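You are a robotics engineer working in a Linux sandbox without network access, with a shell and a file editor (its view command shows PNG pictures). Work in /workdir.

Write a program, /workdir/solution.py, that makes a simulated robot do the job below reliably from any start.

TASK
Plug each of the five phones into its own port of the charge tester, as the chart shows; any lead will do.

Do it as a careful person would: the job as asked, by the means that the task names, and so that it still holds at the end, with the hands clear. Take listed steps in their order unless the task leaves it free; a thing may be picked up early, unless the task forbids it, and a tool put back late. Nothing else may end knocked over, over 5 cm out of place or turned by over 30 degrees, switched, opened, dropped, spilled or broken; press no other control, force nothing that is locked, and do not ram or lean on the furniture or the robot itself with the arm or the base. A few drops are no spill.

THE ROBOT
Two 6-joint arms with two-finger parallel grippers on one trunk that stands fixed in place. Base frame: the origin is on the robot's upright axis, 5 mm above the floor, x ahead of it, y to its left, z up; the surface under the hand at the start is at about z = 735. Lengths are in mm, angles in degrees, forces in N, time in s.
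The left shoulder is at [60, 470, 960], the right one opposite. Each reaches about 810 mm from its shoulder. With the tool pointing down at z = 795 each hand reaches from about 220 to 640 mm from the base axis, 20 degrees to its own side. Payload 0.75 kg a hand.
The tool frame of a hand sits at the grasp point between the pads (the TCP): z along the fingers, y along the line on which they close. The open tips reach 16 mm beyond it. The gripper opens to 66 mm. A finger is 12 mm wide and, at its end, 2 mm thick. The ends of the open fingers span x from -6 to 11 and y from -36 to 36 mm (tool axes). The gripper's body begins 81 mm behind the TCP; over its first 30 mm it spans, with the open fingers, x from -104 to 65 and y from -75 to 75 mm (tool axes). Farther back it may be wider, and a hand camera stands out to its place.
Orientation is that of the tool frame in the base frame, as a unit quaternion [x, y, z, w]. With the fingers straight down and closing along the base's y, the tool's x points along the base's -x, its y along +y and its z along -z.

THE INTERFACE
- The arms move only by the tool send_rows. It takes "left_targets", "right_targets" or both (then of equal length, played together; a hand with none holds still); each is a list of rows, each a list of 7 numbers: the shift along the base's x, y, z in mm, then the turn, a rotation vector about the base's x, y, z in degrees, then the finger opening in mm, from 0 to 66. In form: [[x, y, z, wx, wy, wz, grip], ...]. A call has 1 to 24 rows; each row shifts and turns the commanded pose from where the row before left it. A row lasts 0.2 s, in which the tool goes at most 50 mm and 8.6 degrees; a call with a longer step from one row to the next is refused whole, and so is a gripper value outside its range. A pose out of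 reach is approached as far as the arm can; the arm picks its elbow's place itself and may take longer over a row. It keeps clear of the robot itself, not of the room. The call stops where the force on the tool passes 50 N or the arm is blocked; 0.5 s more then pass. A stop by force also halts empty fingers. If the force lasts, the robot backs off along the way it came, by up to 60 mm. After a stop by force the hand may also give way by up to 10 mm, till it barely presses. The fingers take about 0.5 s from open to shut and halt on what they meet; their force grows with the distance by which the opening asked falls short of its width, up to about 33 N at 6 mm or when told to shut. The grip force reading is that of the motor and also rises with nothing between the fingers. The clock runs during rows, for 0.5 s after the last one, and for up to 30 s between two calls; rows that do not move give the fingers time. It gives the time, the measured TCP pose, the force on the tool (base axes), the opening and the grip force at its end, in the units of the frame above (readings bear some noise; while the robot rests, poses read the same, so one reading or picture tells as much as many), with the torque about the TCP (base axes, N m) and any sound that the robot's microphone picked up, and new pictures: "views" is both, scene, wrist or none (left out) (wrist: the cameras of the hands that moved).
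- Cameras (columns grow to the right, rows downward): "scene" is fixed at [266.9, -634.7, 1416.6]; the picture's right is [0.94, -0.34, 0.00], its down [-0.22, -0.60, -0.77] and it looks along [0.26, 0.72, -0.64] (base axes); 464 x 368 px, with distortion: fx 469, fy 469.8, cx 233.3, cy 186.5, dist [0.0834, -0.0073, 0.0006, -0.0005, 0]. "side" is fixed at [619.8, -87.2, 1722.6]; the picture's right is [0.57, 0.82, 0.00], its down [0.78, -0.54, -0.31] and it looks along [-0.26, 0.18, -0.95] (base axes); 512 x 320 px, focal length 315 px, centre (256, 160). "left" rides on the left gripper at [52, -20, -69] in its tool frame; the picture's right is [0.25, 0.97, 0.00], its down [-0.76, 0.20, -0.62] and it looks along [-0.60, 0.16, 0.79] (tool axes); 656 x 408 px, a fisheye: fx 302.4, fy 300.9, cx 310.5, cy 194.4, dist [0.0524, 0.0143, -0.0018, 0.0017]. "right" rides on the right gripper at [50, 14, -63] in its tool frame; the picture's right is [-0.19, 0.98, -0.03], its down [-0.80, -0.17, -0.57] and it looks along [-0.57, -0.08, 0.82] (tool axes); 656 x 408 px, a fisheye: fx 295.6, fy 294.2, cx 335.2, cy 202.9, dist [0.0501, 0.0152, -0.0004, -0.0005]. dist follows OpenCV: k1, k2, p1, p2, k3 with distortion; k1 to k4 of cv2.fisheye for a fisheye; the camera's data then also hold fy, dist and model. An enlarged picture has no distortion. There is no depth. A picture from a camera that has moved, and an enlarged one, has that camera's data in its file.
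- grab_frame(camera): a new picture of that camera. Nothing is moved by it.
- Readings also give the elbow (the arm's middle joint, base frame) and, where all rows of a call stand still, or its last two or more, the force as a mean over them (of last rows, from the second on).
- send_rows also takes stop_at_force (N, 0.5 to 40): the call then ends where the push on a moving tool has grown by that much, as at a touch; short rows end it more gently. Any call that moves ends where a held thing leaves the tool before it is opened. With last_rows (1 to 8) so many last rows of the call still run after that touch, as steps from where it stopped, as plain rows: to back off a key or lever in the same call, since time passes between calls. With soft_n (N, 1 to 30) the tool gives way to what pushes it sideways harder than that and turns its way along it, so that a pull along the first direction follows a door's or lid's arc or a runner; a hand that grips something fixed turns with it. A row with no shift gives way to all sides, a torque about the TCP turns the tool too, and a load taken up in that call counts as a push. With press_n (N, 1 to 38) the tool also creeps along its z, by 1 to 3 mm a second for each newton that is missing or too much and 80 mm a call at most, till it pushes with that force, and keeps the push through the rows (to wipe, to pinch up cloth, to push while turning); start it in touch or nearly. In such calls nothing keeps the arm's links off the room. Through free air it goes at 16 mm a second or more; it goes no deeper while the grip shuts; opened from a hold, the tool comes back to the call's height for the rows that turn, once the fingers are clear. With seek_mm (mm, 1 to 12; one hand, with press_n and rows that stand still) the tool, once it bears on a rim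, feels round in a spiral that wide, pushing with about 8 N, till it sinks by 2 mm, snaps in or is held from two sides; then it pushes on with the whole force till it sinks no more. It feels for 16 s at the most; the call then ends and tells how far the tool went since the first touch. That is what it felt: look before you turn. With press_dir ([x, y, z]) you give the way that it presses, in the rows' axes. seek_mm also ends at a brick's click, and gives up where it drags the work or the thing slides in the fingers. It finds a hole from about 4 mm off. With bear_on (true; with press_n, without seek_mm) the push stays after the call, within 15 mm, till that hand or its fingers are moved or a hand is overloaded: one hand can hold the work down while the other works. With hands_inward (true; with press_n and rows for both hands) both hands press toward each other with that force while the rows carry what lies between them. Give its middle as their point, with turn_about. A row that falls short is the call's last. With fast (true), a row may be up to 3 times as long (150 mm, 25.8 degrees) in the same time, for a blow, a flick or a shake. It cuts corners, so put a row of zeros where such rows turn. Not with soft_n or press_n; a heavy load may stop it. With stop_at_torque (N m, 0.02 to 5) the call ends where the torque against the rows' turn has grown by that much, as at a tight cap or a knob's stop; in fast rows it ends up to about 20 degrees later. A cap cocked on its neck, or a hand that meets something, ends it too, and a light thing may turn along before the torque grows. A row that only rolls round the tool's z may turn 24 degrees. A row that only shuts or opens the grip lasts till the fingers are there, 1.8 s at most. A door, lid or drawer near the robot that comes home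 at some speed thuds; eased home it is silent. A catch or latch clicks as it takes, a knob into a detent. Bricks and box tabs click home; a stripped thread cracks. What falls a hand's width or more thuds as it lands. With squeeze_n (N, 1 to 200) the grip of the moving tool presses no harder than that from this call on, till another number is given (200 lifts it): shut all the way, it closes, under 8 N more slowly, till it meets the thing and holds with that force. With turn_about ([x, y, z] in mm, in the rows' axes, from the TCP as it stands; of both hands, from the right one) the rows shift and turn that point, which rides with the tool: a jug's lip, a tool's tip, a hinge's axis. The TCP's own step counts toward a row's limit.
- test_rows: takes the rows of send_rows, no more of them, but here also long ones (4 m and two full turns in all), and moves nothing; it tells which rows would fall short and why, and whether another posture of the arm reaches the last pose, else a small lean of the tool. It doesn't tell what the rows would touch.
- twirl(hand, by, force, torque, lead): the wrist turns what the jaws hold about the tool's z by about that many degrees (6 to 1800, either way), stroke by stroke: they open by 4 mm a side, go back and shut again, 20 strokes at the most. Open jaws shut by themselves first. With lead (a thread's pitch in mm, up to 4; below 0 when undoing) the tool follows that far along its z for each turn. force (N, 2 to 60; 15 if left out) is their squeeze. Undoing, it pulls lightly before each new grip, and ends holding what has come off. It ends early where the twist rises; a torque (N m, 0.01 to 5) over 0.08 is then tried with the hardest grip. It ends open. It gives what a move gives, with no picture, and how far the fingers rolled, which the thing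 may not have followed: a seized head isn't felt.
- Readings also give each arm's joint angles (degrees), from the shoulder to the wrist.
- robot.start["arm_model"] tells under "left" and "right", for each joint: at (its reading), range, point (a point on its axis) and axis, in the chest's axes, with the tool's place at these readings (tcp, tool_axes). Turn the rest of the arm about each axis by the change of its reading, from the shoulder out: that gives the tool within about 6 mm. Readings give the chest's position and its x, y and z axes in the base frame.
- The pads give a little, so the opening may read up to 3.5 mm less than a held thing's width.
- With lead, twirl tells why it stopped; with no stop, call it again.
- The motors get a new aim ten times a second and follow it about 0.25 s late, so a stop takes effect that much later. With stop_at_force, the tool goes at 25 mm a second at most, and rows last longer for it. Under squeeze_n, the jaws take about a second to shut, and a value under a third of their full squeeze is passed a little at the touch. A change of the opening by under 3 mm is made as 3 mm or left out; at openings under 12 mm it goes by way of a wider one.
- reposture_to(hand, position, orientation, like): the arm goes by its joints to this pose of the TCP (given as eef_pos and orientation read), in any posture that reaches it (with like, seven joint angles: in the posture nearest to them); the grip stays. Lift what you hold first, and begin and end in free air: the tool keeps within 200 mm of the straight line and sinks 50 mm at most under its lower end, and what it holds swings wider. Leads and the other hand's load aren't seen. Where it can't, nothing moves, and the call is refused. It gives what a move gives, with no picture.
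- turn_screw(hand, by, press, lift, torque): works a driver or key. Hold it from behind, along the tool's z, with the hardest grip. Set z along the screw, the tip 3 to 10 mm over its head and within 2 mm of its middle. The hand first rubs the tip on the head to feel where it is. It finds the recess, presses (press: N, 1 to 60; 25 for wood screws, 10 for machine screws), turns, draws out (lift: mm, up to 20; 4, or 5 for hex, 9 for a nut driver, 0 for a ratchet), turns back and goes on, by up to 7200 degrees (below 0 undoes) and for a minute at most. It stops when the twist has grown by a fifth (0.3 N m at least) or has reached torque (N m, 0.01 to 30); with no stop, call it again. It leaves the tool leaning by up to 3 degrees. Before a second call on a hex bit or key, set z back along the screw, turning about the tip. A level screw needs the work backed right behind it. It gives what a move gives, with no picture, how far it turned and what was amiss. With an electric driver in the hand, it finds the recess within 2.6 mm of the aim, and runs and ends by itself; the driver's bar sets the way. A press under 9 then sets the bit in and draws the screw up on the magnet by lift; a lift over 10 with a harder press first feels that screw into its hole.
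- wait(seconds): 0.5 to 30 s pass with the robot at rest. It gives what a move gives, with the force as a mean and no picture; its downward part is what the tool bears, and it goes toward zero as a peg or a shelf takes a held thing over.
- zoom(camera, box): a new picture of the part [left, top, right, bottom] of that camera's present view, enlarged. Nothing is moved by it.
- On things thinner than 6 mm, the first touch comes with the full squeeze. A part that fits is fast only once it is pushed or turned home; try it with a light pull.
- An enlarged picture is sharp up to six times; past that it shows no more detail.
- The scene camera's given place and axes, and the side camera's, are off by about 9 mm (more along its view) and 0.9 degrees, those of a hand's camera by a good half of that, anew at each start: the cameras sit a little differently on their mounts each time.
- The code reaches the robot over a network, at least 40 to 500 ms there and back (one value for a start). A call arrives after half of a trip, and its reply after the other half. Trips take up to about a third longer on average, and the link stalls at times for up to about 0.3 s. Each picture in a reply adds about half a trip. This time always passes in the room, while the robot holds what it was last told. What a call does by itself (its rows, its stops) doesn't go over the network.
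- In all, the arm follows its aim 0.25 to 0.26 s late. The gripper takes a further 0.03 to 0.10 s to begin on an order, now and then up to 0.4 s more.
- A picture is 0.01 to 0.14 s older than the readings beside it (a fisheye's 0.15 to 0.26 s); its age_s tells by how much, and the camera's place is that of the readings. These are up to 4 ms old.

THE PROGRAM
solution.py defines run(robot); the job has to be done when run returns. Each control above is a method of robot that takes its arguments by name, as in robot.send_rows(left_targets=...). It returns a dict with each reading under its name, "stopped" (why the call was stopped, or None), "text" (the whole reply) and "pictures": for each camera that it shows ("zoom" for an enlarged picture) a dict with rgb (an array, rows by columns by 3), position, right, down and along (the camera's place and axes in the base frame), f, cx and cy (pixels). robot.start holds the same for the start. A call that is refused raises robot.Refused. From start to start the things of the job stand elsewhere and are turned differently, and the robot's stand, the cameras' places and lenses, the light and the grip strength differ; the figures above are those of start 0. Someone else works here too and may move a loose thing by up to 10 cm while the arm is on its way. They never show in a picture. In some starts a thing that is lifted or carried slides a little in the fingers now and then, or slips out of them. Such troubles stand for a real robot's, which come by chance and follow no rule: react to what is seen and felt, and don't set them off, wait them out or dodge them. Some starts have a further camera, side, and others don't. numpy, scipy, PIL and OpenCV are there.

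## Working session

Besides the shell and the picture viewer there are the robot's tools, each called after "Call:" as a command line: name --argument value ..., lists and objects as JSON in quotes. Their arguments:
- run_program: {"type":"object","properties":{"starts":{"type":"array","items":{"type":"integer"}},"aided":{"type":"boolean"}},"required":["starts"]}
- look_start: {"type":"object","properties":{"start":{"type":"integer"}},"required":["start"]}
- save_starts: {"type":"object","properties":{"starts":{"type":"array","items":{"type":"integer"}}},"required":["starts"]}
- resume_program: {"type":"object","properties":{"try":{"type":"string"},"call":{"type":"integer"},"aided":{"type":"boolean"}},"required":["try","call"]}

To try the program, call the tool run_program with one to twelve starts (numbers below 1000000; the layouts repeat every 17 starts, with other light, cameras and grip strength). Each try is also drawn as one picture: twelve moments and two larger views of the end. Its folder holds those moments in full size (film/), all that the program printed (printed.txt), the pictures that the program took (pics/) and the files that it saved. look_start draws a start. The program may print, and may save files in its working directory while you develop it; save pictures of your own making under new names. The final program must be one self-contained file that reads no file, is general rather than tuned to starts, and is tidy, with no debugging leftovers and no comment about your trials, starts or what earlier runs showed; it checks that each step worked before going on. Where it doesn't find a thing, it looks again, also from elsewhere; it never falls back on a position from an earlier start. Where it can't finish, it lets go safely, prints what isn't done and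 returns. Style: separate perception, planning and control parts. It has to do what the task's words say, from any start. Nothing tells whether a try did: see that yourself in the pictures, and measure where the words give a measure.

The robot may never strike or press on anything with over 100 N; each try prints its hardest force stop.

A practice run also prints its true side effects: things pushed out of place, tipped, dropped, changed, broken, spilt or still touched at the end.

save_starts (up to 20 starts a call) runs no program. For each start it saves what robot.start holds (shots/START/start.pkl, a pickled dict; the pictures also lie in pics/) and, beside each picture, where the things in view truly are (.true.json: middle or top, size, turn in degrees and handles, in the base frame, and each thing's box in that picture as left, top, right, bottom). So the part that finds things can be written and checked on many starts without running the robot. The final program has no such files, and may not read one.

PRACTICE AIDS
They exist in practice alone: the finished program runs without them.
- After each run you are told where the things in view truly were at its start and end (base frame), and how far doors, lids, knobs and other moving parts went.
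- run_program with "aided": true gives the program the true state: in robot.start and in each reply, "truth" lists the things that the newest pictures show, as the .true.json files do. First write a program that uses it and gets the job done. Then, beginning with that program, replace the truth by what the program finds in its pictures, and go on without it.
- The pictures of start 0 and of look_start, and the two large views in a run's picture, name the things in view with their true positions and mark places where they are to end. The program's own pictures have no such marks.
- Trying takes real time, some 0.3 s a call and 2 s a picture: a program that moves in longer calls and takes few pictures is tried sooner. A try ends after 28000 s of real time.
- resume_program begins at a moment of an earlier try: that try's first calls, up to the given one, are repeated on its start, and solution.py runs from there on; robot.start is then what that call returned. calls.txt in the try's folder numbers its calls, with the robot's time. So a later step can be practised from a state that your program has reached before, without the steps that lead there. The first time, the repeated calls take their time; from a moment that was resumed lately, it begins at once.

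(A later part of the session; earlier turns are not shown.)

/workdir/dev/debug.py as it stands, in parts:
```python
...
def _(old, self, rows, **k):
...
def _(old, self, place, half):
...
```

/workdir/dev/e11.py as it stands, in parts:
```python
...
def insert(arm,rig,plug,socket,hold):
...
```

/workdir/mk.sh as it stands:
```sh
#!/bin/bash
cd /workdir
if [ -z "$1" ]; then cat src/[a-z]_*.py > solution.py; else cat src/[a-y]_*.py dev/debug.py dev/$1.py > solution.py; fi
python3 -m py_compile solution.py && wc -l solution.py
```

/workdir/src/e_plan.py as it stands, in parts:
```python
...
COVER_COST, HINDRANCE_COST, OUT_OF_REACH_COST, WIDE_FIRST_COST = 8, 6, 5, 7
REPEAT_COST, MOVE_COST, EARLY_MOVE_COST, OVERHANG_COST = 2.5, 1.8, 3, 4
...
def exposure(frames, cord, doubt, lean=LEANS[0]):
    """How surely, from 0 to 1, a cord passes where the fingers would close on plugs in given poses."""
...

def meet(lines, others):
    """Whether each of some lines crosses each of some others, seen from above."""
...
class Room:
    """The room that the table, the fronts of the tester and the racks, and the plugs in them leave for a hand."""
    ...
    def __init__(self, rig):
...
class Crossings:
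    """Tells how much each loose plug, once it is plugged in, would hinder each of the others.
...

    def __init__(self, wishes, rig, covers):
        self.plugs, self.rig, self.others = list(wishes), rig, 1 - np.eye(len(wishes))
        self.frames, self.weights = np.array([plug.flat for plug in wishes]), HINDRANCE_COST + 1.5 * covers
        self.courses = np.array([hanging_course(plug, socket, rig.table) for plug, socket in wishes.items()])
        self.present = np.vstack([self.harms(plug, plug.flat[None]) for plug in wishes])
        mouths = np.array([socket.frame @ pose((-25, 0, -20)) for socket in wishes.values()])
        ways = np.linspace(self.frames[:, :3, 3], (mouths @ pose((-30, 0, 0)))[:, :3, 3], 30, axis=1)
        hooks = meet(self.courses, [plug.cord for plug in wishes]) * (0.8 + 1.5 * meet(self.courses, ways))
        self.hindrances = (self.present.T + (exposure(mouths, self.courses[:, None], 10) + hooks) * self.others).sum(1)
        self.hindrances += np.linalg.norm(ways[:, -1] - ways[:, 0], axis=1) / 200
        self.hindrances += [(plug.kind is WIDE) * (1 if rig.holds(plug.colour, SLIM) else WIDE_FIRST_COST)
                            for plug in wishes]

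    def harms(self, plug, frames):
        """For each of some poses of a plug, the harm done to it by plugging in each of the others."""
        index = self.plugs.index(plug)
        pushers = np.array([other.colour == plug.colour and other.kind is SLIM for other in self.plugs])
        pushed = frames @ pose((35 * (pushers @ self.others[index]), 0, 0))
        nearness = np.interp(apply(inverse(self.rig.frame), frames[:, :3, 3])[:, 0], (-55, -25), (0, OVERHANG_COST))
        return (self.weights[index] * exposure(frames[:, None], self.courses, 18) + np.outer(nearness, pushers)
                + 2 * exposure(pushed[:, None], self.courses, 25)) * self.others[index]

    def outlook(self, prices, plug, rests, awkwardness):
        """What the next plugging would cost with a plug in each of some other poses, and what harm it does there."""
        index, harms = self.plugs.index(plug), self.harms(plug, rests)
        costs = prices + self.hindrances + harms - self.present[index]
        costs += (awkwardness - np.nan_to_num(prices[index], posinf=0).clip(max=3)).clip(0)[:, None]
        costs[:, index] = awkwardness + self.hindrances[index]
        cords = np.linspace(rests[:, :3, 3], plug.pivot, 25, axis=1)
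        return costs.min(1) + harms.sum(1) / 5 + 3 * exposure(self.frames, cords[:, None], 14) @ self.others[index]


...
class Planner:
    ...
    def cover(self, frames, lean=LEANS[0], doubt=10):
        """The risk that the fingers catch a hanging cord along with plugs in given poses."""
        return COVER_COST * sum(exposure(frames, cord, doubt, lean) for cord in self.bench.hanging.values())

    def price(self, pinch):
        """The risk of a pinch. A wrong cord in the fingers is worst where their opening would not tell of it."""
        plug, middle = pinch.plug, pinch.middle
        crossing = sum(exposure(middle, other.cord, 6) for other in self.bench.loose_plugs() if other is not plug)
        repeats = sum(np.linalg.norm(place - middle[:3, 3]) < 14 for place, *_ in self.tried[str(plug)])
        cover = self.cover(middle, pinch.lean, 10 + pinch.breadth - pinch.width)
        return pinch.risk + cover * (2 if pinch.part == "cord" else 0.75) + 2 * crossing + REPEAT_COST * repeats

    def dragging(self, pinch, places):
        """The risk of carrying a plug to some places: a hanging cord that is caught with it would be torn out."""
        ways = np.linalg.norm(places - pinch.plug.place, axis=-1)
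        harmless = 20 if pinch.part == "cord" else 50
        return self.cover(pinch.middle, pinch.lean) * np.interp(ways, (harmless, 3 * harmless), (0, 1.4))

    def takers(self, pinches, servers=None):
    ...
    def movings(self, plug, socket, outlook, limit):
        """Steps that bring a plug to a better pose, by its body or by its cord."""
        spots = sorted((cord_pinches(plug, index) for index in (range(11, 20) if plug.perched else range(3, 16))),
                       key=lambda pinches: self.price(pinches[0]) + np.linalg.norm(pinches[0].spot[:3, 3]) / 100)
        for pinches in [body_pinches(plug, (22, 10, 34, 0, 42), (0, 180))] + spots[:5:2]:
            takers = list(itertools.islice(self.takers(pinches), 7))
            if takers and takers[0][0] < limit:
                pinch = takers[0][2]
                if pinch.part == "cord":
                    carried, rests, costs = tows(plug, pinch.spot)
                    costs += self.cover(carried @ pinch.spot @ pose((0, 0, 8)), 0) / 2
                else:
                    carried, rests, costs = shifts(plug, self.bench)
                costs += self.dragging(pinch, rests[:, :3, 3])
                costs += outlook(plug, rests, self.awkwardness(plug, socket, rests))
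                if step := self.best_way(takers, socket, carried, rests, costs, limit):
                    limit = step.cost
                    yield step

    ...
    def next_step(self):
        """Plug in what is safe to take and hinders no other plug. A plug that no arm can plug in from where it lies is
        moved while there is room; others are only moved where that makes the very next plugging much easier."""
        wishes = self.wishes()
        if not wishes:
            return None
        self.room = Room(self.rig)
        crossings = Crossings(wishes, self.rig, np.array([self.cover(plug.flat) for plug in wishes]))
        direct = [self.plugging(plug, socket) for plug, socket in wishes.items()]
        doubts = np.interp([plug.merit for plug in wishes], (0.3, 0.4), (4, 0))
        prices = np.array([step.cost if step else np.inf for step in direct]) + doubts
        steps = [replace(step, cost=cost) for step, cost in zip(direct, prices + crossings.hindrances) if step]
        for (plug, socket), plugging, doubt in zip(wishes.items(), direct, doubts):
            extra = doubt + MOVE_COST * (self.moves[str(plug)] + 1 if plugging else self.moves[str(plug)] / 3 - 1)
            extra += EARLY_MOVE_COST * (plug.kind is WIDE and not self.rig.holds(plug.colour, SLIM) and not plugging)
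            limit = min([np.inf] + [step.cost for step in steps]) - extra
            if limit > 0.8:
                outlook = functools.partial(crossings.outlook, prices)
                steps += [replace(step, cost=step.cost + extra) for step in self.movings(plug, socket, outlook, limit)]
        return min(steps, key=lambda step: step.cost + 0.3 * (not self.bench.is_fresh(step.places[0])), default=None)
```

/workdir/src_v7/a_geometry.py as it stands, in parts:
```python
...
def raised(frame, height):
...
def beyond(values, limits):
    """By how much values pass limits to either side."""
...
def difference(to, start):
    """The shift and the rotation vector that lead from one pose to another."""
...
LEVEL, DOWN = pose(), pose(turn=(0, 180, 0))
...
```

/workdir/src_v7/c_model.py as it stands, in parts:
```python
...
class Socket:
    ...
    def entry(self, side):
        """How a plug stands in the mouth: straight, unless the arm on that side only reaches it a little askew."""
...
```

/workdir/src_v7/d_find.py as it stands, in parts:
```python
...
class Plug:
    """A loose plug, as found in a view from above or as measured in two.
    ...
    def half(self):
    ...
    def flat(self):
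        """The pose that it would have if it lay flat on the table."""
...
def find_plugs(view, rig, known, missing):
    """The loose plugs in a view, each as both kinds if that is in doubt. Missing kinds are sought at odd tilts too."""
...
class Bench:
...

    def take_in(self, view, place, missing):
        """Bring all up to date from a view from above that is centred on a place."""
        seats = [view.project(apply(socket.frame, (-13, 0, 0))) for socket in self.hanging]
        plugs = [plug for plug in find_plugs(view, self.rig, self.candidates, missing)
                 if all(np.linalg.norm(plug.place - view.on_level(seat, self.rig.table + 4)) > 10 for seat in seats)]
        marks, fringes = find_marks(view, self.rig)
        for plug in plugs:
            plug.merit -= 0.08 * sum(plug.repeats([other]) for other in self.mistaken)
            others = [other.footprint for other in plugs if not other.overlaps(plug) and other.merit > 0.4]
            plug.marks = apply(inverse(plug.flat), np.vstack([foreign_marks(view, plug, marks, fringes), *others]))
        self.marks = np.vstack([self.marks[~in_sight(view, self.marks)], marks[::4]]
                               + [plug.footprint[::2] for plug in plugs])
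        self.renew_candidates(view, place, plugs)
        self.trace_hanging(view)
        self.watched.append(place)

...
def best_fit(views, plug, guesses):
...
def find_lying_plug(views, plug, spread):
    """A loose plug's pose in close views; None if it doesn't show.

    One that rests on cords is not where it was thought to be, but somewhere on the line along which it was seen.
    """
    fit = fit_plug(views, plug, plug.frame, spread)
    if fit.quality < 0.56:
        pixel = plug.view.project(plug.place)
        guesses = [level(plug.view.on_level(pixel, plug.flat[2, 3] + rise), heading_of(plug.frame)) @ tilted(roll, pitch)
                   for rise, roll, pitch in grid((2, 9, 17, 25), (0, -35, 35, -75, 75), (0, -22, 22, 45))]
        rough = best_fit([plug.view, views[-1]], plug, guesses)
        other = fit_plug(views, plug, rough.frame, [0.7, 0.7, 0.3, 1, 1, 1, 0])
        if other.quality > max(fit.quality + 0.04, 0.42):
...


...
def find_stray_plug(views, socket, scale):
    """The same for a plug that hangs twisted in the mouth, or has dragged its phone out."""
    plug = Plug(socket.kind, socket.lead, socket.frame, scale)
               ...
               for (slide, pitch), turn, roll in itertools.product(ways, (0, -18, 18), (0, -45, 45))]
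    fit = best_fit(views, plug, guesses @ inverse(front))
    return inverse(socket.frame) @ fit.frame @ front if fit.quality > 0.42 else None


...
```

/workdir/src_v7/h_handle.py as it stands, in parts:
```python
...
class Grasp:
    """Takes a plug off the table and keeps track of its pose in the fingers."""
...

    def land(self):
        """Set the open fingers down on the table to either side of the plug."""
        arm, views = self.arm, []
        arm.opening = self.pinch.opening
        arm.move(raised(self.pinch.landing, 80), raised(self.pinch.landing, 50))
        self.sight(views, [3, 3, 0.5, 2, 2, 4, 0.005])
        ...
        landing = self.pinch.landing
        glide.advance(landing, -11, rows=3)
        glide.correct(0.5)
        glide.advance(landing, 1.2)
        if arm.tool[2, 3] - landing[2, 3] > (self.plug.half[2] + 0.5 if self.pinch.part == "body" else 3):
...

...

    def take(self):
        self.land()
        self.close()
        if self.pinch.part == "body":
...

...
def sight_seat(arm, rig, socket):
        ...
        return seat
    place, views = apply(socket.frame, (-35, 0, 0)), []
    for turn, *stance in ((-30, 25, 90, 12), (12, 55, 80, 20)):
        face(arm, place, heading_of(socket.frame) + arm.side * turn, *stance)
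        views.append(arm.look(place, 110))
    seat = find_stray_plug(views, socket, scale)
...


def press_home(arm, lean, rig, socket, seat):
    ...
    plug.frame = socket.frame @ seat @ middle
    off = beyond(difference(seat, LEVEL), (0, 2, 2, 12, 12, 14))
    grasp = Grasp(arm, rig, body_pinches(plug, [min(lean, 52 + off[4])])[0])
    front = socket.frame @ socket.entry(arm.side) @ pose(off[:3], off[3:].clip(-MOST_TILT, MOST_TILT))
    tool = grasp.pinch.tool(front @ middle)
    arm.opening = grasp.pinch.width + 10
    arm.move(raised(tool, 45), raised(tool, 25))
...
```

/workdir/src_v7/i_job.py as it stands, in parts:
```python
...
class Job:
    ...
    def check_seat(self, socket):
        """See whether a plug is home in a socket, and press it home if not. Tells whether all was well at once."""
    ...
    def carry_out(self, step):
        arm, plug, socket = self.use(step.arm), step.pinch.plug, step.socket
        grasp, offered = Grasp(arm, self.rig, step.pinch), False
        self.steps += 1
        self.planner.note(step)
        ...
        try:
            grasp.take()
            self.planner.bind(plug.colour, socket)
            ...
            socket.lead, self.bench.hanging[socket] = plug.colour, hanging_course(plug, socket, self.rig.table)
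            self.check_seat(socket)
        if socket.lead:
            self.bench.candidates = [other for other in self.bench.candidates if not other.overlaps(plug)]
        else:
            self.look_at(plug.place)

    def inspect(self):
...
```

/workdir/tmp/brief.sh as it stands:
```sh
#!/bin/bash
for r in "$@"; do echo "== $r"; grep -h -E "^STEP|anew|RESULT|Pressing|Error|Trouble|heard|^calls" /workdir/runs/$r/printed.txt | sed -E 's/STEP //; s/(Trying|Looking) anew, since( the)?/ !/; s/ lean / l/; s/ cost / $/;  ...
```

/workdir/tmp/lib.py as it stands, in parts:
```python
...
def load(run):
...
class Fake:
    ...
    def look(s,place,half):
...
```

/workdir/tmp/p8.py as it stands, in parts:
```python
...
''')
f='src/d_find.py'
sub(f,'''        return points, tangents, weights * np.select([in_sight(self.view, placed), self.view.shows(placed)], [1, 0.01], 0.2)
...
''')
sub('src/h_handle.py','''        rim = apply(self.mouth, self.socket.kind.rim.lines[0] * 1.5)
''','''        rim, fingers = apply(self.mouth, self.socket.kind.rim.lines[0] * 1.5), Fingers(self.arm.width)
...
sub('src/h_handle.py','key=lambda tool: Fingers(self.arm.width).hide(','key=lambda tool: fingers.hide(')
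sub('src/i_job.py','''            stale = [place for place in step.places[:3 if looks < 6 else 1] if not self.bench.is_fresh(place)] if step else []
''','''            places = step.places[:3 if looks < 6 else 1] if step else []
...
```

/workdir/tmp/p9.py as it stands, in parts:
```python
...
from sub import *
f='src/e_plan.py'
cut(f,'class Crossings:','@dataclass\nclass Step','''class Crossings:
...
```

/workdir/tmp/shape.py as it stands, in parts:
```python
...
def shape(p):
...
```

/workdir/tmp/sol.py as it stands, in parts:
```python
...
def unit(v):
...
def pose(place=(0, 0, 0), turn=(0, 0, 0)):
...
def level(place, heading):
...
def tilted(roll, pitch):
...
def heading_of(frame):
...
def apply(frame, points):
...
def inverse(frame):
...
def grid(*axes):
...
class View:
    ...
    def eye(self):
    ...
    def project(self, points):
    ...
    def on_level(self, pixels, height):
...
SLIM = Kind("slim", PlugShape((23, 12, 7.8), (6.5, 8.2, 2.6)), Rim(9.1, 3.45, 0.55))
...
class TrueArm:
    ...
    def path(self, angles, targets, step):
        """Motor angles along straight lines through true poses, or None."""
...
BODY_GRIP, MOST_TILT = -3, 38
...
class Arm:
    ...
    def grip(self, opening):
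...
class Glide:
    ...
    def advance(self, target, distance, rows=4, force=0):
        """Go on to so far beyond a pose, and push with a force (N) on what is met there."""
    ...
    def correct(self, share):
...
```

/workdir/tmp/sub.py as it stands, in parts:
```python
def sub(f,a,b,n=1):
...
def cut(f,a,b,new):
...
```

```bash
cd /workdir/tmp && cat > p10.py <<'EOF'
from sub import *
E='src/e_plan.py'
sub(E,'''    def __init__(self, wishes, rig, covers):
        self.plugs, self.rig, self.others = list(wishes), rig, 1 - np.eye(len(wishes))
        self.frames, self.weights = np.array([plug.flat for plug in wishes]), HINDRANCE_COST + 1.5 * covers
''','''    def __init__(self, wishes, rig, cover):
        self.plugs, self.rig, self.cover, self.others = list(wishes), rig, cover, 1 - np.eye(len(wishes))
        self.frames = np.array([plug.flat for plug in wishes])
''')
cut(E,'        pushed = frames @ pose((35 *','    def outlook','''        pushed = frames @ pose((38 * (pushers @ self.others[index]), 0, 0))
        nearness = np.interp(apply(inverse(self.rig.frame), frames[:, :3, 3])[:, 0], (-55, -25), (0, OVERHANG_COST))
        buried = nearness + (self.cover(pushed, doubt=18) - self.cover(frames, doubt=18)).clip(0) / 2
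        return ((HINDRANCE_COST + 1.5 * self.cover(plug.flat)) * exposure(frames[:, None], self.courses, 18)
                + 2 * exposure(pushed[:, None], self.courses, 25) + np.outer(buried, pushers)) * self.others[index]

''')
sub(E,'''        self.room = Room(self.rig)
        crossings = Crossings(wishes, self.rig, np.array([self.cover(plug.flat) for plug in wishes]))
''','''        self.room, crossings = Room(self.rig), Crossings(wishes, self.rig, self.cover)
''')
sub(E,'''        return COVER_COST * sum(exposure(frames, cord, doubt, lean) for cord in self.bench.hanging.values())
''','''        exposures = (exposure(frames, cord, doubt, lean) for cord in self.bench.hanging.values())
        return COVER_COST * sum(exposures, np.zeros(frames.shape[:-2]))

    def endangered(self, step):
        """The sockets whose cords the fingers may touch in a step."""
        pinch = step.pinch
        spots = np.array([pinch.middle, pinch.middle if step.rest is None else step.rest @ pinch.spot])
        return [socket for socket, cord in self.bench.hanging.items() if exposure(spots, cord, 12, pinch.lean).any()]
''')
sub(E,'cover * (2 if pinch.part == "cord" else 0.75)','cover * (1 if pinch.part == "cord" else 0.75)')
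sub(E,'''        harmless = 20 if pinch.part == "cord" else 50
        return self.cover(pinch.middle, pinch.lean) * np.interp(ways, (harmless, 3 * harmless), (0, 1.4))
''','''        return self.cover(pinch.middle, pinch.lean) * np.interp(ways, (50, 150), (0, 1.4))

    def sweeping(self, pinch, frames):
        """The risk of towing a plug to some poses: the fingers sweep along any hanging cord that they meet."""
        ways = np.linalg.norm((frames - pinch.plug.flat)[:, :3, 3], axis=1)
        covers = self.cover(np.linspace(pinch.plug.flat, frames, 6)[1:] @ pinch.spot @ pose((0, 0, 8)), 0)
        return np.maximum.accumulate(covers).mean(0) * ways / 28
''')
sub(E,'''                    costs += self.cover(carried @ pinch.spot @ pose((0, 0, 8)), 0) / 2
''','''                    costs += self.sweeping(pinch, carried)
''')
sub(E,'''
                costs += self.dragging(pinch, rests[:, :3, 3])''','''
                    costs += self.dragging(pinch, rests[:, :3, 3])''')
H='src/h_handle.py'
sub(H,'''    def land(self):
        """Set the open fingers down on the table to either side of the plug."""
        arm, views = self.arm, []
        arm.opening = self.pinch.opening
''','''    def land(self, parting):
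        """Set the open fingers down on the table to either side of the plug.

        To part the cords that hang in their way, they stay shut until they are below them.
        """
        arm, views = self.arm, []
        arm.opening = 0 if parting else self.pinch.opening
''')
sub(H,'''        glide.advance(landing, -11, rows=3)
        glide.correct(0.5)
''','''        glide.advance(landing, -6 if parting else -11, rows=3)
        glide.correct(0.5)
        if parting:
            arm.grip(self.pinch.opening)
''')
sub(H,'''    def take(self):
        self.land()
''','''    def take(self, overhung):
        self.land(parting=overhung and self.pinch.part == "cord")
''')
sub(H,'''    place, views = apply(socket.frame, (-35, 0, 0)), []''','''    place, views = apply(socket.frame, (-48, 0, -8)), []''')
sub(H,'views.append(arm.look(place, 110))','views.append(arm.look(place, 130))')
J='src/i_job.py'
sub(J,'''        grasp, offered = Grasp(arm, self.rig, step.pinch), False
''','''        grasp, endangered, offered = Grasp(arm, self.rig, step.pinch), self.planner.endangered(step), False
''')
sub(J,'grasp.take()','grasp.take(overhung=bool(endangered))')
sub(J,'''            self.check_seat(socket)
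        if socket.lead:
''','''            self.check_seat(socket)
        for other in endangered:
            other.presses = min(other.presses, 1)
            self.check_seat(other)
        if socket.lead:
''')
D='src/d_find.py'
cut(D,'        seats = [view.project','        marks, fringes = find_marks','''        plugs = [plug for plug in find_plugs(view, self.rig, self.candidates, missing) if not self.is_seated(plug)]
''')
sub(D,'''    def take_in(self, view, place, missing):''','''    def is_seated(self, plug):
        """Whether what seems to lie on the table is seen where a plug sits in a socket."""
        rays = [unit(apply(socket.frame, (-13, 0, 0)) - plug.view.eye) for socket in self.hanging]
        return any(np.linalg.norm(np.cross(plug.place - plug.view.eye, ray)) < 10 + 7 * (socket.lead == plug.colour)
                   for socket, ray in zip(self.hanging, rays))

    def take_in(self, view, place, missing):''')
cut(D,'''    """The same for a plug that hangs''','    fit = best_fit(views, plug, guesses @','''    """The same for a plug that hangs twisted in the mouth, or has dragged its phone out, perhaps until that tipped."""
    plug = Plug(socket.kind, socket.lead, socket.frame, scale)
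    front = pose((plug.half[0], 0, 0))
    ways = [(0, 0, pitch) for pitch in (-6, -24, -42, 18)] + [(6, 0, -6)]
    if socket.kind is SLIM:
        ways += [(slide, slide / 20, -6) for slide in range(12, 70, 6)] + [*grid(range(48, 110, 6), (26,), (-17,))]
    guesses = [socket.frame @ level((-slide, 0, -drop), turn) @ tilted(roll, pitch) @ pose((-4, 0, 0))
               for (slide, drop, pitch), turn, roll in itertools.product(ways, (0, -18, 18), (0, -45, 45))]
''')
sub(D,'''        pixel = plug.view.project(plug.place)
        guesses = [level(plug.view.on_level(pixel, plug.flat[2, 3] + rise), heading_of(plug.frame)) @ tilted(roll, pitch)''','''        pixel, heading = plug.view.project(plug.place), heading_of(plug.frame)
        guesses = [level(plug.view.on_level(pixel, plug.flat[2, 3] + rise), heading) @ tilted(roll, pitch)''')
EOF
python3 p10.py && cd .. && sed -n 50,100p dev/debug.py | cut -c1-260; head -20 tmp/lib.py | cut -c1-200
```

```text
@hook(None, 'find_seated_plug')
def _(old, v, socket, scale):
    seat = old(v, socket, scale); back = pose((-socket.kind.plug.half[0] * scale, 0, 0)); home = socket.frame @ back
    logfit('seated', v, Plug(socket.kind, str(socket.lead), home, scale), socket.frame @ seat @ back if seat is not None else home, home=home, socket=socket.frame)
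    print('   seat', v.index, socket.name, None if seat is None else difference(seat, np.eye(4)), is_home(seat, socket.presses)); return seat
@hook(None, 'find_stray_plug')
def _(old, views, socket, scale):
    SPY.fits = []; seat = old(views, socket, scale); f = max(SPY.fits, key=lambda f: f.quality)
    for v in views: logfit('stray', v, Plug(socket.kind, str(socket.lead), f.frame, scale), f.frame, socket=socket.frame)
    print('   stray', views[0].index, 'q %.2f' % f.quality, None if seat is None else difference(seat, np.eye(4))); return seat
@hook(Grasp, 'land')
def _(old, g):
    try: old(g)
    finally: print('   landed %.1f' % (apply(g.arm.tool, CORNER)[2] - g.rig.table), 'miss', (inverse(g.plug.frame)[:3, :3] @ (apply(g.arm.tool, CORNER) - apply(g.pinch.landing, CORNER)))[:2], 'plug z %.1f' % (g.plug.place[2] - g.plug.half[2] - g.rig.table))
@hook(Grasp, 'close')
def _(old, g, **k):
    try: old(g, **k)
    finally: print('   width', g.arm.width, 'excess %.2f' % (g.arm.width + PAD_GIVE - g.pinch.width))
@hook(Insertion, 'locate')
def _(old, s, v, *a):
    m = s.mouth.copy(); r = old(s, v, *a); print('   mouth', v.index, r, rel(m, s.mouth)[:3]); return r
@hook(Insertion, 'touch')
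def _(old, s):
    SPY.ins = s; SPY.trail = []; t = old(s); print('   touch aim', (inverse(s.mouth) @ t @ s.tip)[1:3, 3], ' '.join(SPY.trail)); SPY.trail = []; return t
@hook(Insertion, 'press')
def _(old, s, *a):
    SPY.ins = s; SPY.trail = []; r = None
    try: r = old(s, *a); return r
    finally: print('   press', r, ' '.join(SPY.trail)); SPY.ins = None
@hook(Glide, 'advance')
def _(old, g, *a, **k):
    old(g, *a, **k)
    if SPY.ins: SPY.trail.append(('%dN' % k['force'] if k.get('force') else '') + '(%.1f %.1f %.1f)' % tuple(SPY.ins.offset) + '*' * ('snap' in SPY.last['text']))
@hook(Job, 'carry_out')
def _(old, job, s):
    p = s.pinch; SPY.ins = None
    R = lambda F: '(%d,%d,%d)' % (*apply(inverse(job.rig.frame), F[:3, 3])[:2], wrap(heading_of(F) - heading_of(job.rig.frame)))
    print('STEP', job.steps, 'c%d v%d' % (SPY.calls, nview()), str(p.plug)[:-5], '%.2f' % p.plug.merit + '!' * int(p.plug.frame[2, 2] < 0.95), R(p.plug.frame), s.arm.name[0], '%s@%d' % (p.part, p.spot[0, 3]), 'lean', p.lean, p.gaps.round(), 'cost %.1f' % s.cos
          s.socket.name.replace('the phone for port', 'phone') + (' SKEW%d' % p.skew if p.skew else '') if s.rest is None else 'REST' + R(s.rest))
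    b = job.bench
    LOG.append(dict(kind='step', n=job.steps, marks=b.marks.astype(np.float32), hanging={job.rig.sockets.index(k): v for k, v in b.hanging.items()}, leads=[k.lead for k in job.rig.sockets],
                    plugs=[dict(k=q.kind.name, colour=q.colour, frame=q.frame, scale=q.scale, merit=q.merit, cord=q.cord, marks=q.marks.astype(np.float32)) for q in b.loose_plugs()],
                    arrow=[(p.plug.flat @ p.spot)[:3, 3], s.socket.frame[:3, 3] if s.goal is None else apply(s.goal, CORNER)], moves=dict(job.planner.moves)))
    old(job, s)
class Spy:
    def __init__(s, robot): s.robot = robot; s.start = robot.start; s.Refused = robot.Refused; s.truth = robot.start.get('truth'); s.last = robot.start; s.calls = 0; s.ins = None; s.fits = []
    def __getattr__(s, name):
        def call(**k):
            r = getattr(s.robot, name)(**k); s.calls += 1
            if r.get('truth'): s.truth = r['truth']
            if 'left_eef_pos' in r: s.last = r
import pickle,sys,glob,time
sys.path.insert(0,'/workdir/tmp')
from mont import mont
import types
_src=''.join(open(f).read() for f in sorted(glob.glob('/workdir/src/[a-y]_*.py')))
if open('/workdir/tmp/sol.py').read()!=_src: open('/workdir/tmp/sol.py','w').write(_src)
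from sol import *
import sol
np.set_printoptions(precision=2,suppress=True,linewidth=200)
def picview(pic):
    T=np.eye(4); T[:3,:3]=np.array([pic['right'],pic['down'],pic['along']]).T; T[:3,3]=pic['position']
    return View(pic,T,None,66)
def bgr(view,gamma=1): return np.ascontiguousarray((255*(view.rgb[:,:,::-1]/255)**gamma).astype(np.uint8))
def draw(im,view,shape,frame,scale=1,col=(0,0,255),text=None):
    px=view.trace(shape,frame,scale)[1]
    for u,v in px: cv2.circle(im,(int(round(u*8)),int(round(v*8))),6,col,-1,cv2.LINE_AA,3)
    if text: cv2.putText(im,text,(int(px[:,0].max())+2,int(px[:,1].mean())),0,.45,col,1,cv2.LINE_AA)
def load(run):
    st,log=pickle.load(open(glob.glob('/workdir/runs/%s/log.pkl'%run)[0],'rb')); return st,log
def logview(l,model=None):
```

```bash
cd /workdir && python3 - <<'EOF'
import sys; sys.path.insert(0,'tmp')
from sub import *
sub('dev/debug.py','''def _(old, g):
    try: old(g)
    finally: print('   landed''','''def _(old, g, parting):
    if parting: print('   PARTING')
    try: old(g, parting)
    finally: print('   landed''')
import pickle
for run,ns in (('028_start156',(15,16)),('028_start152',(12,))):
    st,log=pickle.load(open('runs/%s/log.pkl'%run,'rb')); c=None
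    for x in log:
        if x['kind']=='view': c=x['call']
        if x['kind']=='step' and x['n'] in ns: print(run,x['n'],c)
EOF
grep -c endangered src/i_job.py; python3 tmp/mkresume.py 028_start152 12 'job.look_at(apply(rig.frame,(-40,190,0))); job.look_at(apply(rig.frame,(-40,100,0))); job.sweeps=1; job.MOST_STEPS=14; job.finish()' && ./mk.sh e16
```

```text
028_start156 15 512
028_start156 16 543
028_start152 12 409
3
2412 solution.py
```

Call:
resume_program --try "028_start152" --call 409 --aided true

```text
start 152: the program ran to its end; ended at 1260 s after 217 calls; force stops 0; side effects: none; picture: runs/029_start152/film.png
truly, at the start (base frame, mm): white charging lead middle [370.0, 178.0, 747.0]; wide lead plug middle [504.0, 223.0, 748.0], turned -66.0 degrees; slim lead plug middle [483.0, 170.0, 747.0], turned -67.0 degrees; blue charging lead middle [386.0, 113.0, 746.0]; wide lead plug middle [528.0, 118.0, 748.0], turned -97.0 degrees; slim lead plug middle [471.0, 6.0, 747.0], turned -139.0 degrees; black charging lead middle [293.0, 46.0, 745.0]; wide lead plug middle [411.0, -42.0, 748.0], turned -137.0 degrees; slim lead plug middle [344.0, -49.0, 747.0], turned -146.0 degrees; teal charging lead middle [301.0, -122.0, 745.0]; wide lead plug middle [401.0, -108.0, 748.0], turned -118.0 degrees; slim lead plug middle [440.0, -118.0, 747.0], turned -57.0 degrees; purple charging lead middle [281.0, -170.0, 747.0]; wide lead plug middle [420.0, -178.0, 748.0], turned -86.0 degrees; slim lead plug middle [365.0, -268.0, 747.0], turned -138.0 degrees; cased phone middle [589.0, 35.0, 782.0], turned -105.0 degrees
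truly, at the end (base frame, mm): white charging lead middle [442.0, 97.0, 771.0]; wide lead plug middle [481.0, -50.0, 783.0], turned -108.0 degrees; slim lead plug middle [551.0, 207.0, 782.0], turned -104.0 degrees; blue charging lead middle [411.0, 72.0, 761.0]; wide lead plug middle [488.0, -21.0, 783.0], turned -107.0 degrees; slim lead plug middle [530.0, 131.0, 782.0], turned -104.0 degrees; black charging lead middle [389.0, 19.0, 762.0]; wide lead plug middle [466.0, -108.0, 782.0], turned -107.0 degrees; slim lead plug middle [511.0, 56.0, 782.0], turned -105.0 degrees; teal charging lead middle [327.0, -148.0, 760.0]; wide lead plug middle [458.0, -138.0, 783.0], turned -105.0 degrees; slim lead plug middle [440.0, -213.0, 782.0], turned -105.0 degrees; purple charging lead middle [332.0, -155.0, 763.0]; wide lead plug middle [473.0, -80.0, 783.0], turned -105.0 degrees; slim lead plug middle [419.0, -287.0, 782.0], turned -108.0 degrees; cased phone middle [498.0, -309.0, 782.0], turned -105.0 degrees
```

```bash
cd /workdir && cut -c1-170 runs/029_start152/printed.txt | head -60; python3 tmp/mkresume.py 028_start156 15 'job.look_at(apply(rig.frame,(-50,60,0))); job.look_at(apply(rig.frame,(-70,130,0))); job.sweeps=2; job.MOST_STEPS=16; job.finish()' && ./mk.sh e16
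```

```text
chart [219, 297, -215, 140, -137]
  top 0 blu-w:0.61 blu-w:0.38
  top 1 blu-w:0.51
STEP 0 c11 v2 blue wide 0.51 (-10,188,0) l cord@-43 lean 12 [16.  4.] cost 47.1 -> REST(-32,175,-2)
   PARTING
   landed -0.4 miss [-0.81 -0.5 ] plug z 0.0
   width 2.4 excess -0.15
   seat 2 the phone for port 1 [-1.48  0.2   0.29 -0.3  -1.05  0.89] False
Pressing the plug in the phone for port 1 home.
   width 10.5 excess 0.04
   held 3 q 0.65/1 [ 0.14 -0.03 -0.58 -0.27 -0.76  0.65] ('slim', [530.0, 131.0, 782.0], -14.0, 92)
   press False 3N(6.6 -0.6 0.1) 3N(6.8 -0.5 -0.0) 8N(7.2 -0.7 -0.3) 13N(7.4 -0.9 -0.4) (6.8 -0.6 -0.1)
   seat 4 the phone for port 1 [ 0.28 -0.1  -0.05 -0.42  0.33 -0.05] True
   seat 5 the phone for port 4 [ 0.38  0.28 -0.62  0.38 -3.79  0.46] False
Pressing the plug in the phone for port 4 home.
   width 10.5 excess 0.04
   held 6 q 0.60/1 [ 1.46  0.44 -0.11 -0.27  1.59  1.43] ('slim', [511.0, 55.0, 782.0], -14.0, 91)
   press False 3N(8.5 0.1 -0.7) 8N(8.7 -0.3 -0.7) 13N(9.1 -0.3 -1.1) 17N(9.6 -0.2 -1.7) (8.6 0.1 -1.1)
   seat 7 the phone for port 4 [-0.06  0.65 -0.42  1.19  0.77  0.09] True
  top 8 blu-w:0.61 blu-w:0.41
STEP 1 c67 v9 blue wide 0.61 (-9,191,1) l cord@-59 lean 0 [15. 16.] cost 22.6 -> REST(-33,190,4)
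   PARTING
   landed -0.8 miss [0.34 1.54] plug z 0.0
   width 1.9 excess -0.65
   seat 9 port 2 [ 0.28  0.17 -0.35  0.75  1.59 -2.34] True
   seat 10 the phone for port 1 [-0.25  0.04  0.15 -0.08 -0.48  0.05] True
   seat 11 the phone for port 4 [-0.23  0.44 -0.05  0.48  0.44 -0.46] True
   seat 12 the phone for port 2 [ 0.14 -0.04  0.24 -0.23 -0.7   0.69] True
  top 13 blu-w:0.49 blu-w:0.42
STEP 2 c87 v14 blue wide 0.49 (-15,215,11) l cord@-43 lean 25 [ 4. 16.] cost 27.5 -> REST(-29,179,2)
   PARTING
   landed 1.9 miss [-0.26 -1.  ] plug z 0.0
   width 0.0 excess -2.55
Trying anew, since the fingers closed to 0.0 mm on the blue wide plug.
   seat 14 the phone for port 1 [-1.64  0.5   0.26 -0.18 -0.76 -1.7 ] False
Pressing the plug in the phone for port 1 home.
   width 10.5 excess 0.04
   held 15 q 0.63/1 [ 1.09  0.06 -0.51 -0.83 -1.36 -0.24] ('slim', [530.0, 131.0, 782.0], -15.0, 92)
   press False 3N(6.9 -0.1 0.0) 3N(7.2 -0.4 -0.2) 8N(7.4 -0.5 -0.4) 13N(7.7 -0.6 -0.3) 17N(7.9 -0.8 -0.5) (7.3 -0.4 -0.1)
   seat 16 the phone for port 1 [ 0.53 -0.15 -0.01 -0.13  0.4   0.06] True
   seat 17 the phone for port 4 [-0.08  0.5  -0.09  0.33  0.19 -0.41] True
  top 18 blu-w:0.42 blu-w:0.30
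  top 19 
  top 20 
  top 21 
  top 22 
  top 23 blu-w:0.55
  top 24 
  top 25 blu-w:0.36
STEP 3 c144 v26 blue wide 0.36 (-15,223,14) l cord@-43 lean 38 [16. 16.] cost 26.2 -> REST(-44,249,28)
   PARTING
   landed 0.2 miss [1.8  0.81] plug z 0.0
   width 1.9 excess -0.65
   seat 26 the phone for port 1 [-1.15  0.02  0.31 -0.25 -1.46  0.22] True
   seat 27 the phone for port 2 [ 0.21 -0.04  0.23 -0.28 -0.79  0.65] True
  top 28 blu-w:0.68 blu-w:0.43
STEP 4 c160 v29 blue wide 0.68 (-50,258,31) l body@0 lean 28 [16. 16.] cost 2.0 -> port 1
   lying 29 q 0.78/1 [ 0.29  0.02 -0.55 -0.48 -0.25 -0.01]
   lying 30 q 0.74/1 [-0.02 -0.04  0.   -0.3   0.78 -0.08]
   landed -0.2 miss [-1.21 -0.25] plug z -0.5
2412 solution.py
```

Call:
resume_program --try "028_start156" --call 512 --aided true

```text
start 156: the program ran to its end; ended at 1416 s after 109 calls; force stops 0; side effects: none; picture: runs/030_start156/film.png
truly, at the start (base frame, mm): white charging lead middle [407.0, 241.0, 737.0]; wide lead plug middle [508.0, 362.0, 739.0], turned -40.0 degrees; slim lead plug middle [506.0, 267.0, 738.0], turned -38.0 degrees; blue charging lead middle [360.0, 130.0, 738.0]; wide lead plug middle [496.0, 120.0, 739.0], turned -90.0 degrees; slim lead plug middle [479.0, 147.0, 738.0], turned -96.0 degrees; black charging lead middle [298.0, 28.0, 740.0]; wide lead plug middle [416.0, 71.0, 739.0], turned -98.0 degrees; slim lead plug middle [423.0, 26.0, 739.0], turned -109.0 degrees; teal charging lead middle [275.0, -38.0, 738.0]; wide lead plug middle [428.0, -7.0, 739.0], turned -91.0 degrees; slim lead plug middle [364.0, -115.0, 738.0], turned -69.0 degrees; purple charging lead middle [386.0, -200.0, 737.0]; wide lead plug middle [490.0, -124.0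, 739.0], turned -62.0 degrees; slim lead plug middle [512.0, -199.0, 738.0], turned -126.0 degrees; cased phone middle [586.0, -126.0, 774.0], turned -90.0 degrees
truly, at the end (base frame, mm): white charging lead middle [406.0, 169.0, 760.0]; wide lead plug middle [494.0, 45.0, 779.0], turned -91.0 degrees; slim lead plug middle [505.0, 309.0, 774.0], turned -89.0 degrees; blue charging lead middle [387.0, 157.0, 751.0]; wide lead plug middle [494.0, 79.0, 779.0], turned -89.0 degrees; slim lead plug middle [505.0, 230.0, 773.0], turned -90.0 degrees; black charging lead middle [402.0, 87.0, 759.0]; wide lead plug middle [494.0, -22.0, 779.0], turned -91.0 degrees; slim lead plug middle [505.0, 152.0, 774.0], turned -91.0 degrees; teal charging lead middle [375.0, -101.0, 752.0]; wide lead plug middle [495.0, -56.0, 779.0], turned -90.0 degrees; slim lead plug middle [505.0, -126.0, 774.0], turned -90.0 degrees; purple charging lead middle [384.0, -105.0, 755.0]; wide lead plug middle [495.0, 11.0, 779.0], turned -90.0 degrees; slim lead plug middle [505.0, -204.0, 774.0], turned -91.0 degrees; screenless phone middle [495.0, -499.0, 751.0], turned -94.0 degrees
```

```bash
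cd /workdir; W=110 tmp/brief.sh 029_start152 | tail -4; W=110 tmp/brief.sh 030_start156; python3 tmp/mkresume.py 028_start156 16 'job.check_seat([s for s in rig.phones if s.lead=="black"][0])' && ./mk.sh e16
```

```text
3 v26 blue-w.36 (-15,223,14) l cord@-43 l38 $26.2>(-44,249,28)
4 v29 blue-w.68 (-50,258,31) l body@0 l28 $2.0>p1
RESULT empty [] steps 8 sweeps 2
calls 217 real 511 cpu 98 sim 1260
== 030_start156
0 v2 black-w.40 (-45,59,-72) l cord@-44 l12 [16. 14.] $19.2>(-53,82,-64)
1 v6 black-w.46 (-43,88,-59) l body@-7 l10 [16.  4.] $3.2>(-50,178,-1)
2 v10 black-w.30 (-36,176,10) l b l40 $9.2>p4
RESULT empty [] steps 6 sweeps 2
calls 109 real 319 cpu 52 sim 1416
2412 solution.py
```

Call:
resume_program --try "028_start156" --call 543 --aided true

```text
start 156: the program ran to its end; ended at 1502 s after 66 calls; force stops 0; side effects: none; picture: runs/031_start156/film.png
truly, at the start (base frame, mm): white charging lead middle [407.0, 241.0, 737.0]; wide lead plug middle [508.0, 362.0, 739.0], turned -40.0 degrees; slim lead plug middle [506.0, 267.0, 738.0], turned -38.0 degrees; blue charging lead middle [360.0, 130.0, 738.0]; wide lead plug middle [496.0, 120.0, 739.0], turned -90.0 degrees; slim lead plug middle [479.0, 147.0, 738.0], turned -96.0 degrees; black charging lead middle [298.0, 28.0, 740.0]; wide lead plug middle [416.0, 71.0, 739.0], turned -98.0 degrees; slim lead plug middle [423.0, 26.0, 739.0], turned -109.0 degrees; teal charging lead middle [275.0, -38.0, 738.0]; wide lead plug middle [428.0, -7.0, 739.0], turned -91.0 degrees; slim lead plug middle [364.0, -115.0, 738.0], turned -69.0 degrees; purple charging lead middle [386.0, -200.0, 737.0]; wide lead plug middle [490.0, -124.0, 739.0], turned -62.0 degrees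; slim lead plug middle [512.0, -199.0, 738.0], turned -126.0 degrees; cased phone middle [586.0, -126.0, 774.0], turned -90.0 degrees
truly, at the end (base frame, mm): white charging lead middle [411.0, 181.0, 759.0]; wide lead plug middle [494.0, 46.0, 779.0], turned -91.0 degrees; slim lead plug middle [506.0, 309.0, 774.0], turned -89.0 degrees; blue charging lead middle [389.0, 166.0, 751.0]; wide lead plug middle [495.0, 79.0, 779.0], turned -90.0 degrees; slim lead plug middle [505.0, 230.0, 774.0], turned -90.0 degrees; black charging lead middle [327.0, 130.0, 739.0]; wide lead plug middle [449.0, 74.0, 739.0], turned -131.0 degrees; slim lead plug middle [442.0, 149.0, 744.0], turned -89.0 degrees; teal charging lead middle [375.0, -101.0, 752.0]; wide lead plug middle [495.0, -56.0, 779.0], turned -90.0 degrees; slim lead plug middle [505.0, -126.0, 774.0], turned -90.0 degrees; purple charging lead middle [383.0, -106.0, 756.0]; wide lead plug middle [495.0, 11.0, 779.0], turned -90.0 degrees; slim lead plug middle [505.0, -204.0, 774.0], turned -91.0 degrees; screenless phone middle [495.0, -499.0, 751.0], turned -94.0 degrees
```

```bash
cd /workdir && cut -c1-260 runs/031_start156/printed.txt | head -40; cd tmp; python3 fits.py 031_start156 stray 4 300
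```

```text
chart [218, 297, -215, 139, -136]
   seat 0 the phone for port 4 None False
   stray 1 q 0.44 [-62.27  -1.35 -23.54  -3.63 -17.55   3.78]
Pressing the plug in the phone for port 4 home.
   width 0.0 excess -10.49
Looking anew, since the fingers closed to 0.0 mm on the black slim plug.
   seat 3 the phone for port 4 None False
   stray 4 q 0.44 [-62.21  -1.33 -23.14  -3.28 -18.15   3.79]
Pressing the plug in the phone for port 4 home.
   width 0.0 excess -10.49
Looking anew, since the fingers closed to 0.0 mm on the black slim plug.
   seat 6 the phone for port 4 None False
   stray 7 q 0.44 [-62.48  -2.   -24.37  10.56 -17.2    4.23]
Pressing the plug in the phone for port 4 home.
   width 0.0 excess -10.49
Looking anew, since the fingers closed to 0.0 mm on the black slim plug.
   seat 9 the phone for port 4 None False
   stray 10 q 0.45 [-62.53  -1.39 -25.78  -2.8  -14.63   1.26]
RESULT empty ['port 1', 'port 2', 'port 3', 'port 4', 'port 5', 'the phone for port 3', 'the phone for port 5', 'the phone for port 1', 'the phone for port 4', 'the phone for port 2'] steps 0 sweeps 0
calls 66 real 151 cpu 56 sim 1502
                                                                                                                                                                                                                                                                    
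8 (656, 656, 3)
```

View /workdir/tmp/m.png

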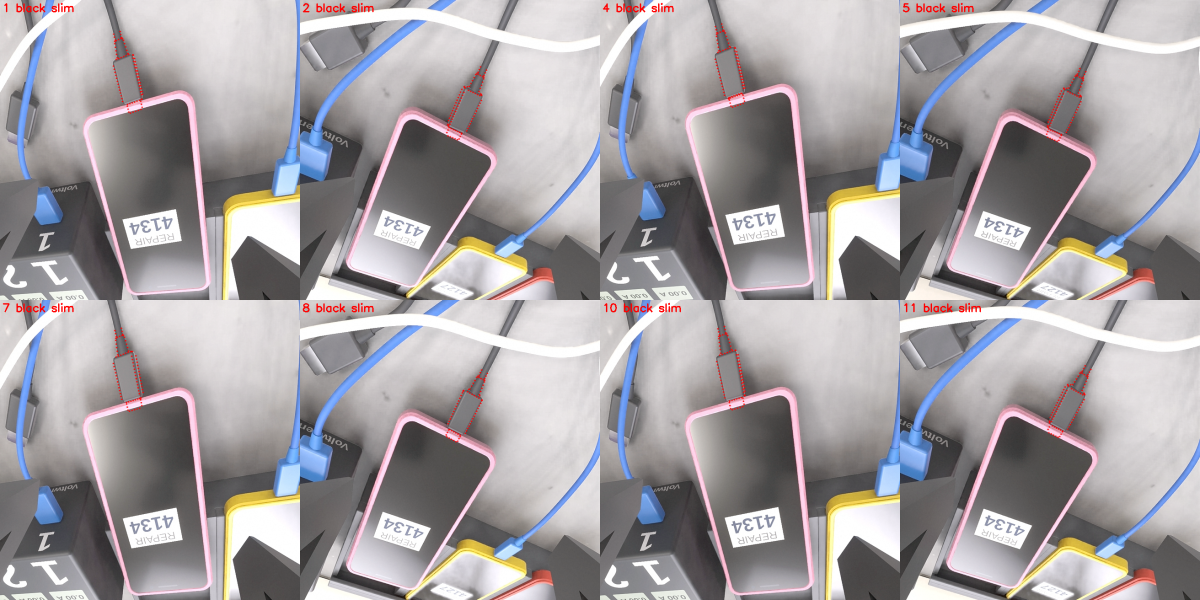

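```bash
cd /workdir && python3 - <<'EOF'
import sys; sys.path.insert(0,'tmp')
from sub import *
H='src/h_handle.py'
sub(H,'''    off = beyond(difference(seat, LEVEL), (0, 2, 2, 12, 12, 14))
''','''    off = beyond(difference(seat @ middle, middle), (0, 1.5, 1, 12, 8, 14))
''')
sub(H,'''    front = socket.frame @ socket.entry(arm.side) @ pose(off[:3], off[3:].clip(-MOST_TILT, MOST_TILT))
    tool = grasp.pinch.tool(front @ middle)
''','''    stance = socket.frame @ pose(off[:3]) @ socket.entry(arm.side) @ middle
    tool = raised(grasp.pinch.tool(stance @ pose(turn=off[3:].clip(-MOST_TILT, MOST_TILT))), -1.5)
''')
EOF
grep -n -A8 "def entry" src/c_model.py; grep -n -A4 "^def difference\|^def beyond" src/a_geometry.py; ./mk.sh e16
```

```text
113:    def entry(self, side):
114-        """How a plug stands in the mouth: straight, unless the arm on that side only reaches it a little askew."""
115-        return pose(turn=-side * self.skew * np.array([1, 0, 1]))
116-
117-
118-class Rig:
119-    """The row of ports and phones. Every sighting of a socket refines the row and the models of both arms."""
120-    PORT_PITCH, PORT_HEIGHT, PHONE_PITCH = 32, 42, 82
121-
74:def beyond(values, limits):
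75-    """By how much values pass limits to either side."""
76-    return values - np.clip(values, np.negative(limits), limits)
77-
78-
--
87:def difference(to, start):
88-    """The shift and the rotation vector that lead from one pose to another."""
89-    turn = Rotation.from_matrix(to[:3, :3] @ start[:3, :3].T).as_rotvec(degrees=True)
90-    return np.r_[to[:3, 3] - start[:3, 3], turn]
91-
2412 solution.py
```

Call:
resume_program --try "028_start156" --call 543 --aided true

```text
start 156: the program ran to its end; ended at 1473 s after 69 calls; force stops 0; side effects: none; picture: runs/032_start156/film.png
truly, at the start (base frame, mm): white charging lead middle [407.0, 241.0, 737.0]; wide lead plug middle [508.0, 362.0, 739.0], turned -40.0 degrees; slim lead plug middle [506.0, 267.0, 738.0], turned -38.0 degrees; blue charging lead middle [360.0, 130.0, 738.0]; wide lead plug middle [496.0, 120.0, 739.0], turned -90.0 degrees; slim lead plug middle [479.0, 147.0, 738.0], turned -96.0 degrees; black charging lead middle [298.0, 28.0, 740.0]; wide lead plug middle [416.0, 71.0, 739.0], turned -98.0 degrees; slim lead plug middle [423.0, 26.0, 739.0], turned -109.0 degrees; teal charging lead middle [275.0, -38.0, 738.0]; wide lead plug middle [428.0, -7.0, 739.0], turned -91.0 degrees; slim lead plug middle [364.0, -115.0, 738.0], turned -69.0 degrees; purple charging lead middle [386.0, -200.0, 737.0]; wide lead plug middle [490.0, -124.0, 739.0], turned -62.0 degrees; slim lead plug middle [512.0, -199.0, 738.0], turned -126.0 degrees; cased phone middle [586.0, -126.0, 774.0], turned -90.0 degrees
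truly, at the end (base frame, mm): white charging lead middle [411.0, 180.0, 760.0]; wide lead plug middle [494.0, 46.0, 779.0], turned -92.0 degrees; slim lead plug middle [505.0, 309.0, 774.0], turned -89.0 degrees; blue charging lead middle [387.0, 166.0, 752.0]; wide lead plug middle [495.0, 79.0, 779.0], turned -90.0 degrees; slim lead plug middle [505.0, 230.0, 774.0], turned -90.0 degrees; black charging lead middle [373.0, 142.0, 748.0]; wide lead plug middle [463.0, 72.0, 739.0], turned -157.0 degrees; slim lead plug middle [505.0, 152.0, 774.0], turned -90.0 degrees; teal charging lead middle [375.0, -101.0, 752.0]; wide lead plug middle [495.0, -56.0, 779.0], turned -90.0 degrees; slim lead plug middle [505.0, -126.0, 774.0], turned -90.0 degrees; purple charging lead middle [383.0, -106.0, 756.0]; wide lead plug middle [495.0, 11.0, 779.0], turned -90.0 degrees; slim lead plug middle [505.0, -204.0, 774.0], turned -91.0 degrees; screenless phone middle [495.0, -499.0, 751.0], turned -94.0 degrees
```

```bash
cd /workdir; grep -n "truth" dev/debug.py dev/e12.py | cut -c1-240; cat dev/e12.py; rm -rf src_v8; cp -r src src_v8; ./mk.sh e12
```

```text
dev/debug.py:8:def truth_near(p):
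dev/debug.py:9:    T=[t for t in SPY.truth or [] if 'plug' in t['name']]
dev/debug.py:27:                    camera=v.camera, tool=v.tool, width=self.width, tag=sys._getframe(2).f_code.co_name, truth=SPY.truth, place=np.array(place), index=v.index, call=SPY.calls))
dev/debug.py:49:    print('   held', v.index, 'q %.2f/%d' % (q, len(SPY.fits)), None if h is None else rel(hold, h), truth_near(v.tool[:3, 3])); return h
dev/debug.py:96:    def __init__(s, robot): s.robot = robot; s.start = robot.start; s.Refused = robot.Refused; s.truth = robot.start.get('truth'); s.last = robot.start; s.calls = 0; s.ins = None; s.fits = []
dev/debug.py:100:            if r.get('truth'): s.truth = r['truth']
def body(robot):
    arms=[Arm(robot,'left'),Arm(robot,'right')]
    for a in arms: a.park()
    job=Job(arms); rig=job.rig
    print('rig',rig.values[:7],'table %.1f'%rig.table,'chart',[int(apply(inverse(rig.frame),p.frame[:3,3])[1]) for _,p in job.pairs])
    LOG.append(dict(kind='rig',values=rig.values,errors=[a.model.errors for a in arms],mounts=[a.mount for a in arms]))
    job.finish()
    for a in arms: a.park()
    print('RESULT empty',[s.name for s in rig.sockets if not s.home],'steps',job.steps,'sweeps',job.sweeps,[(a.lead,b.lead) for a,b in job.pairs])
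2401 solution.py
```

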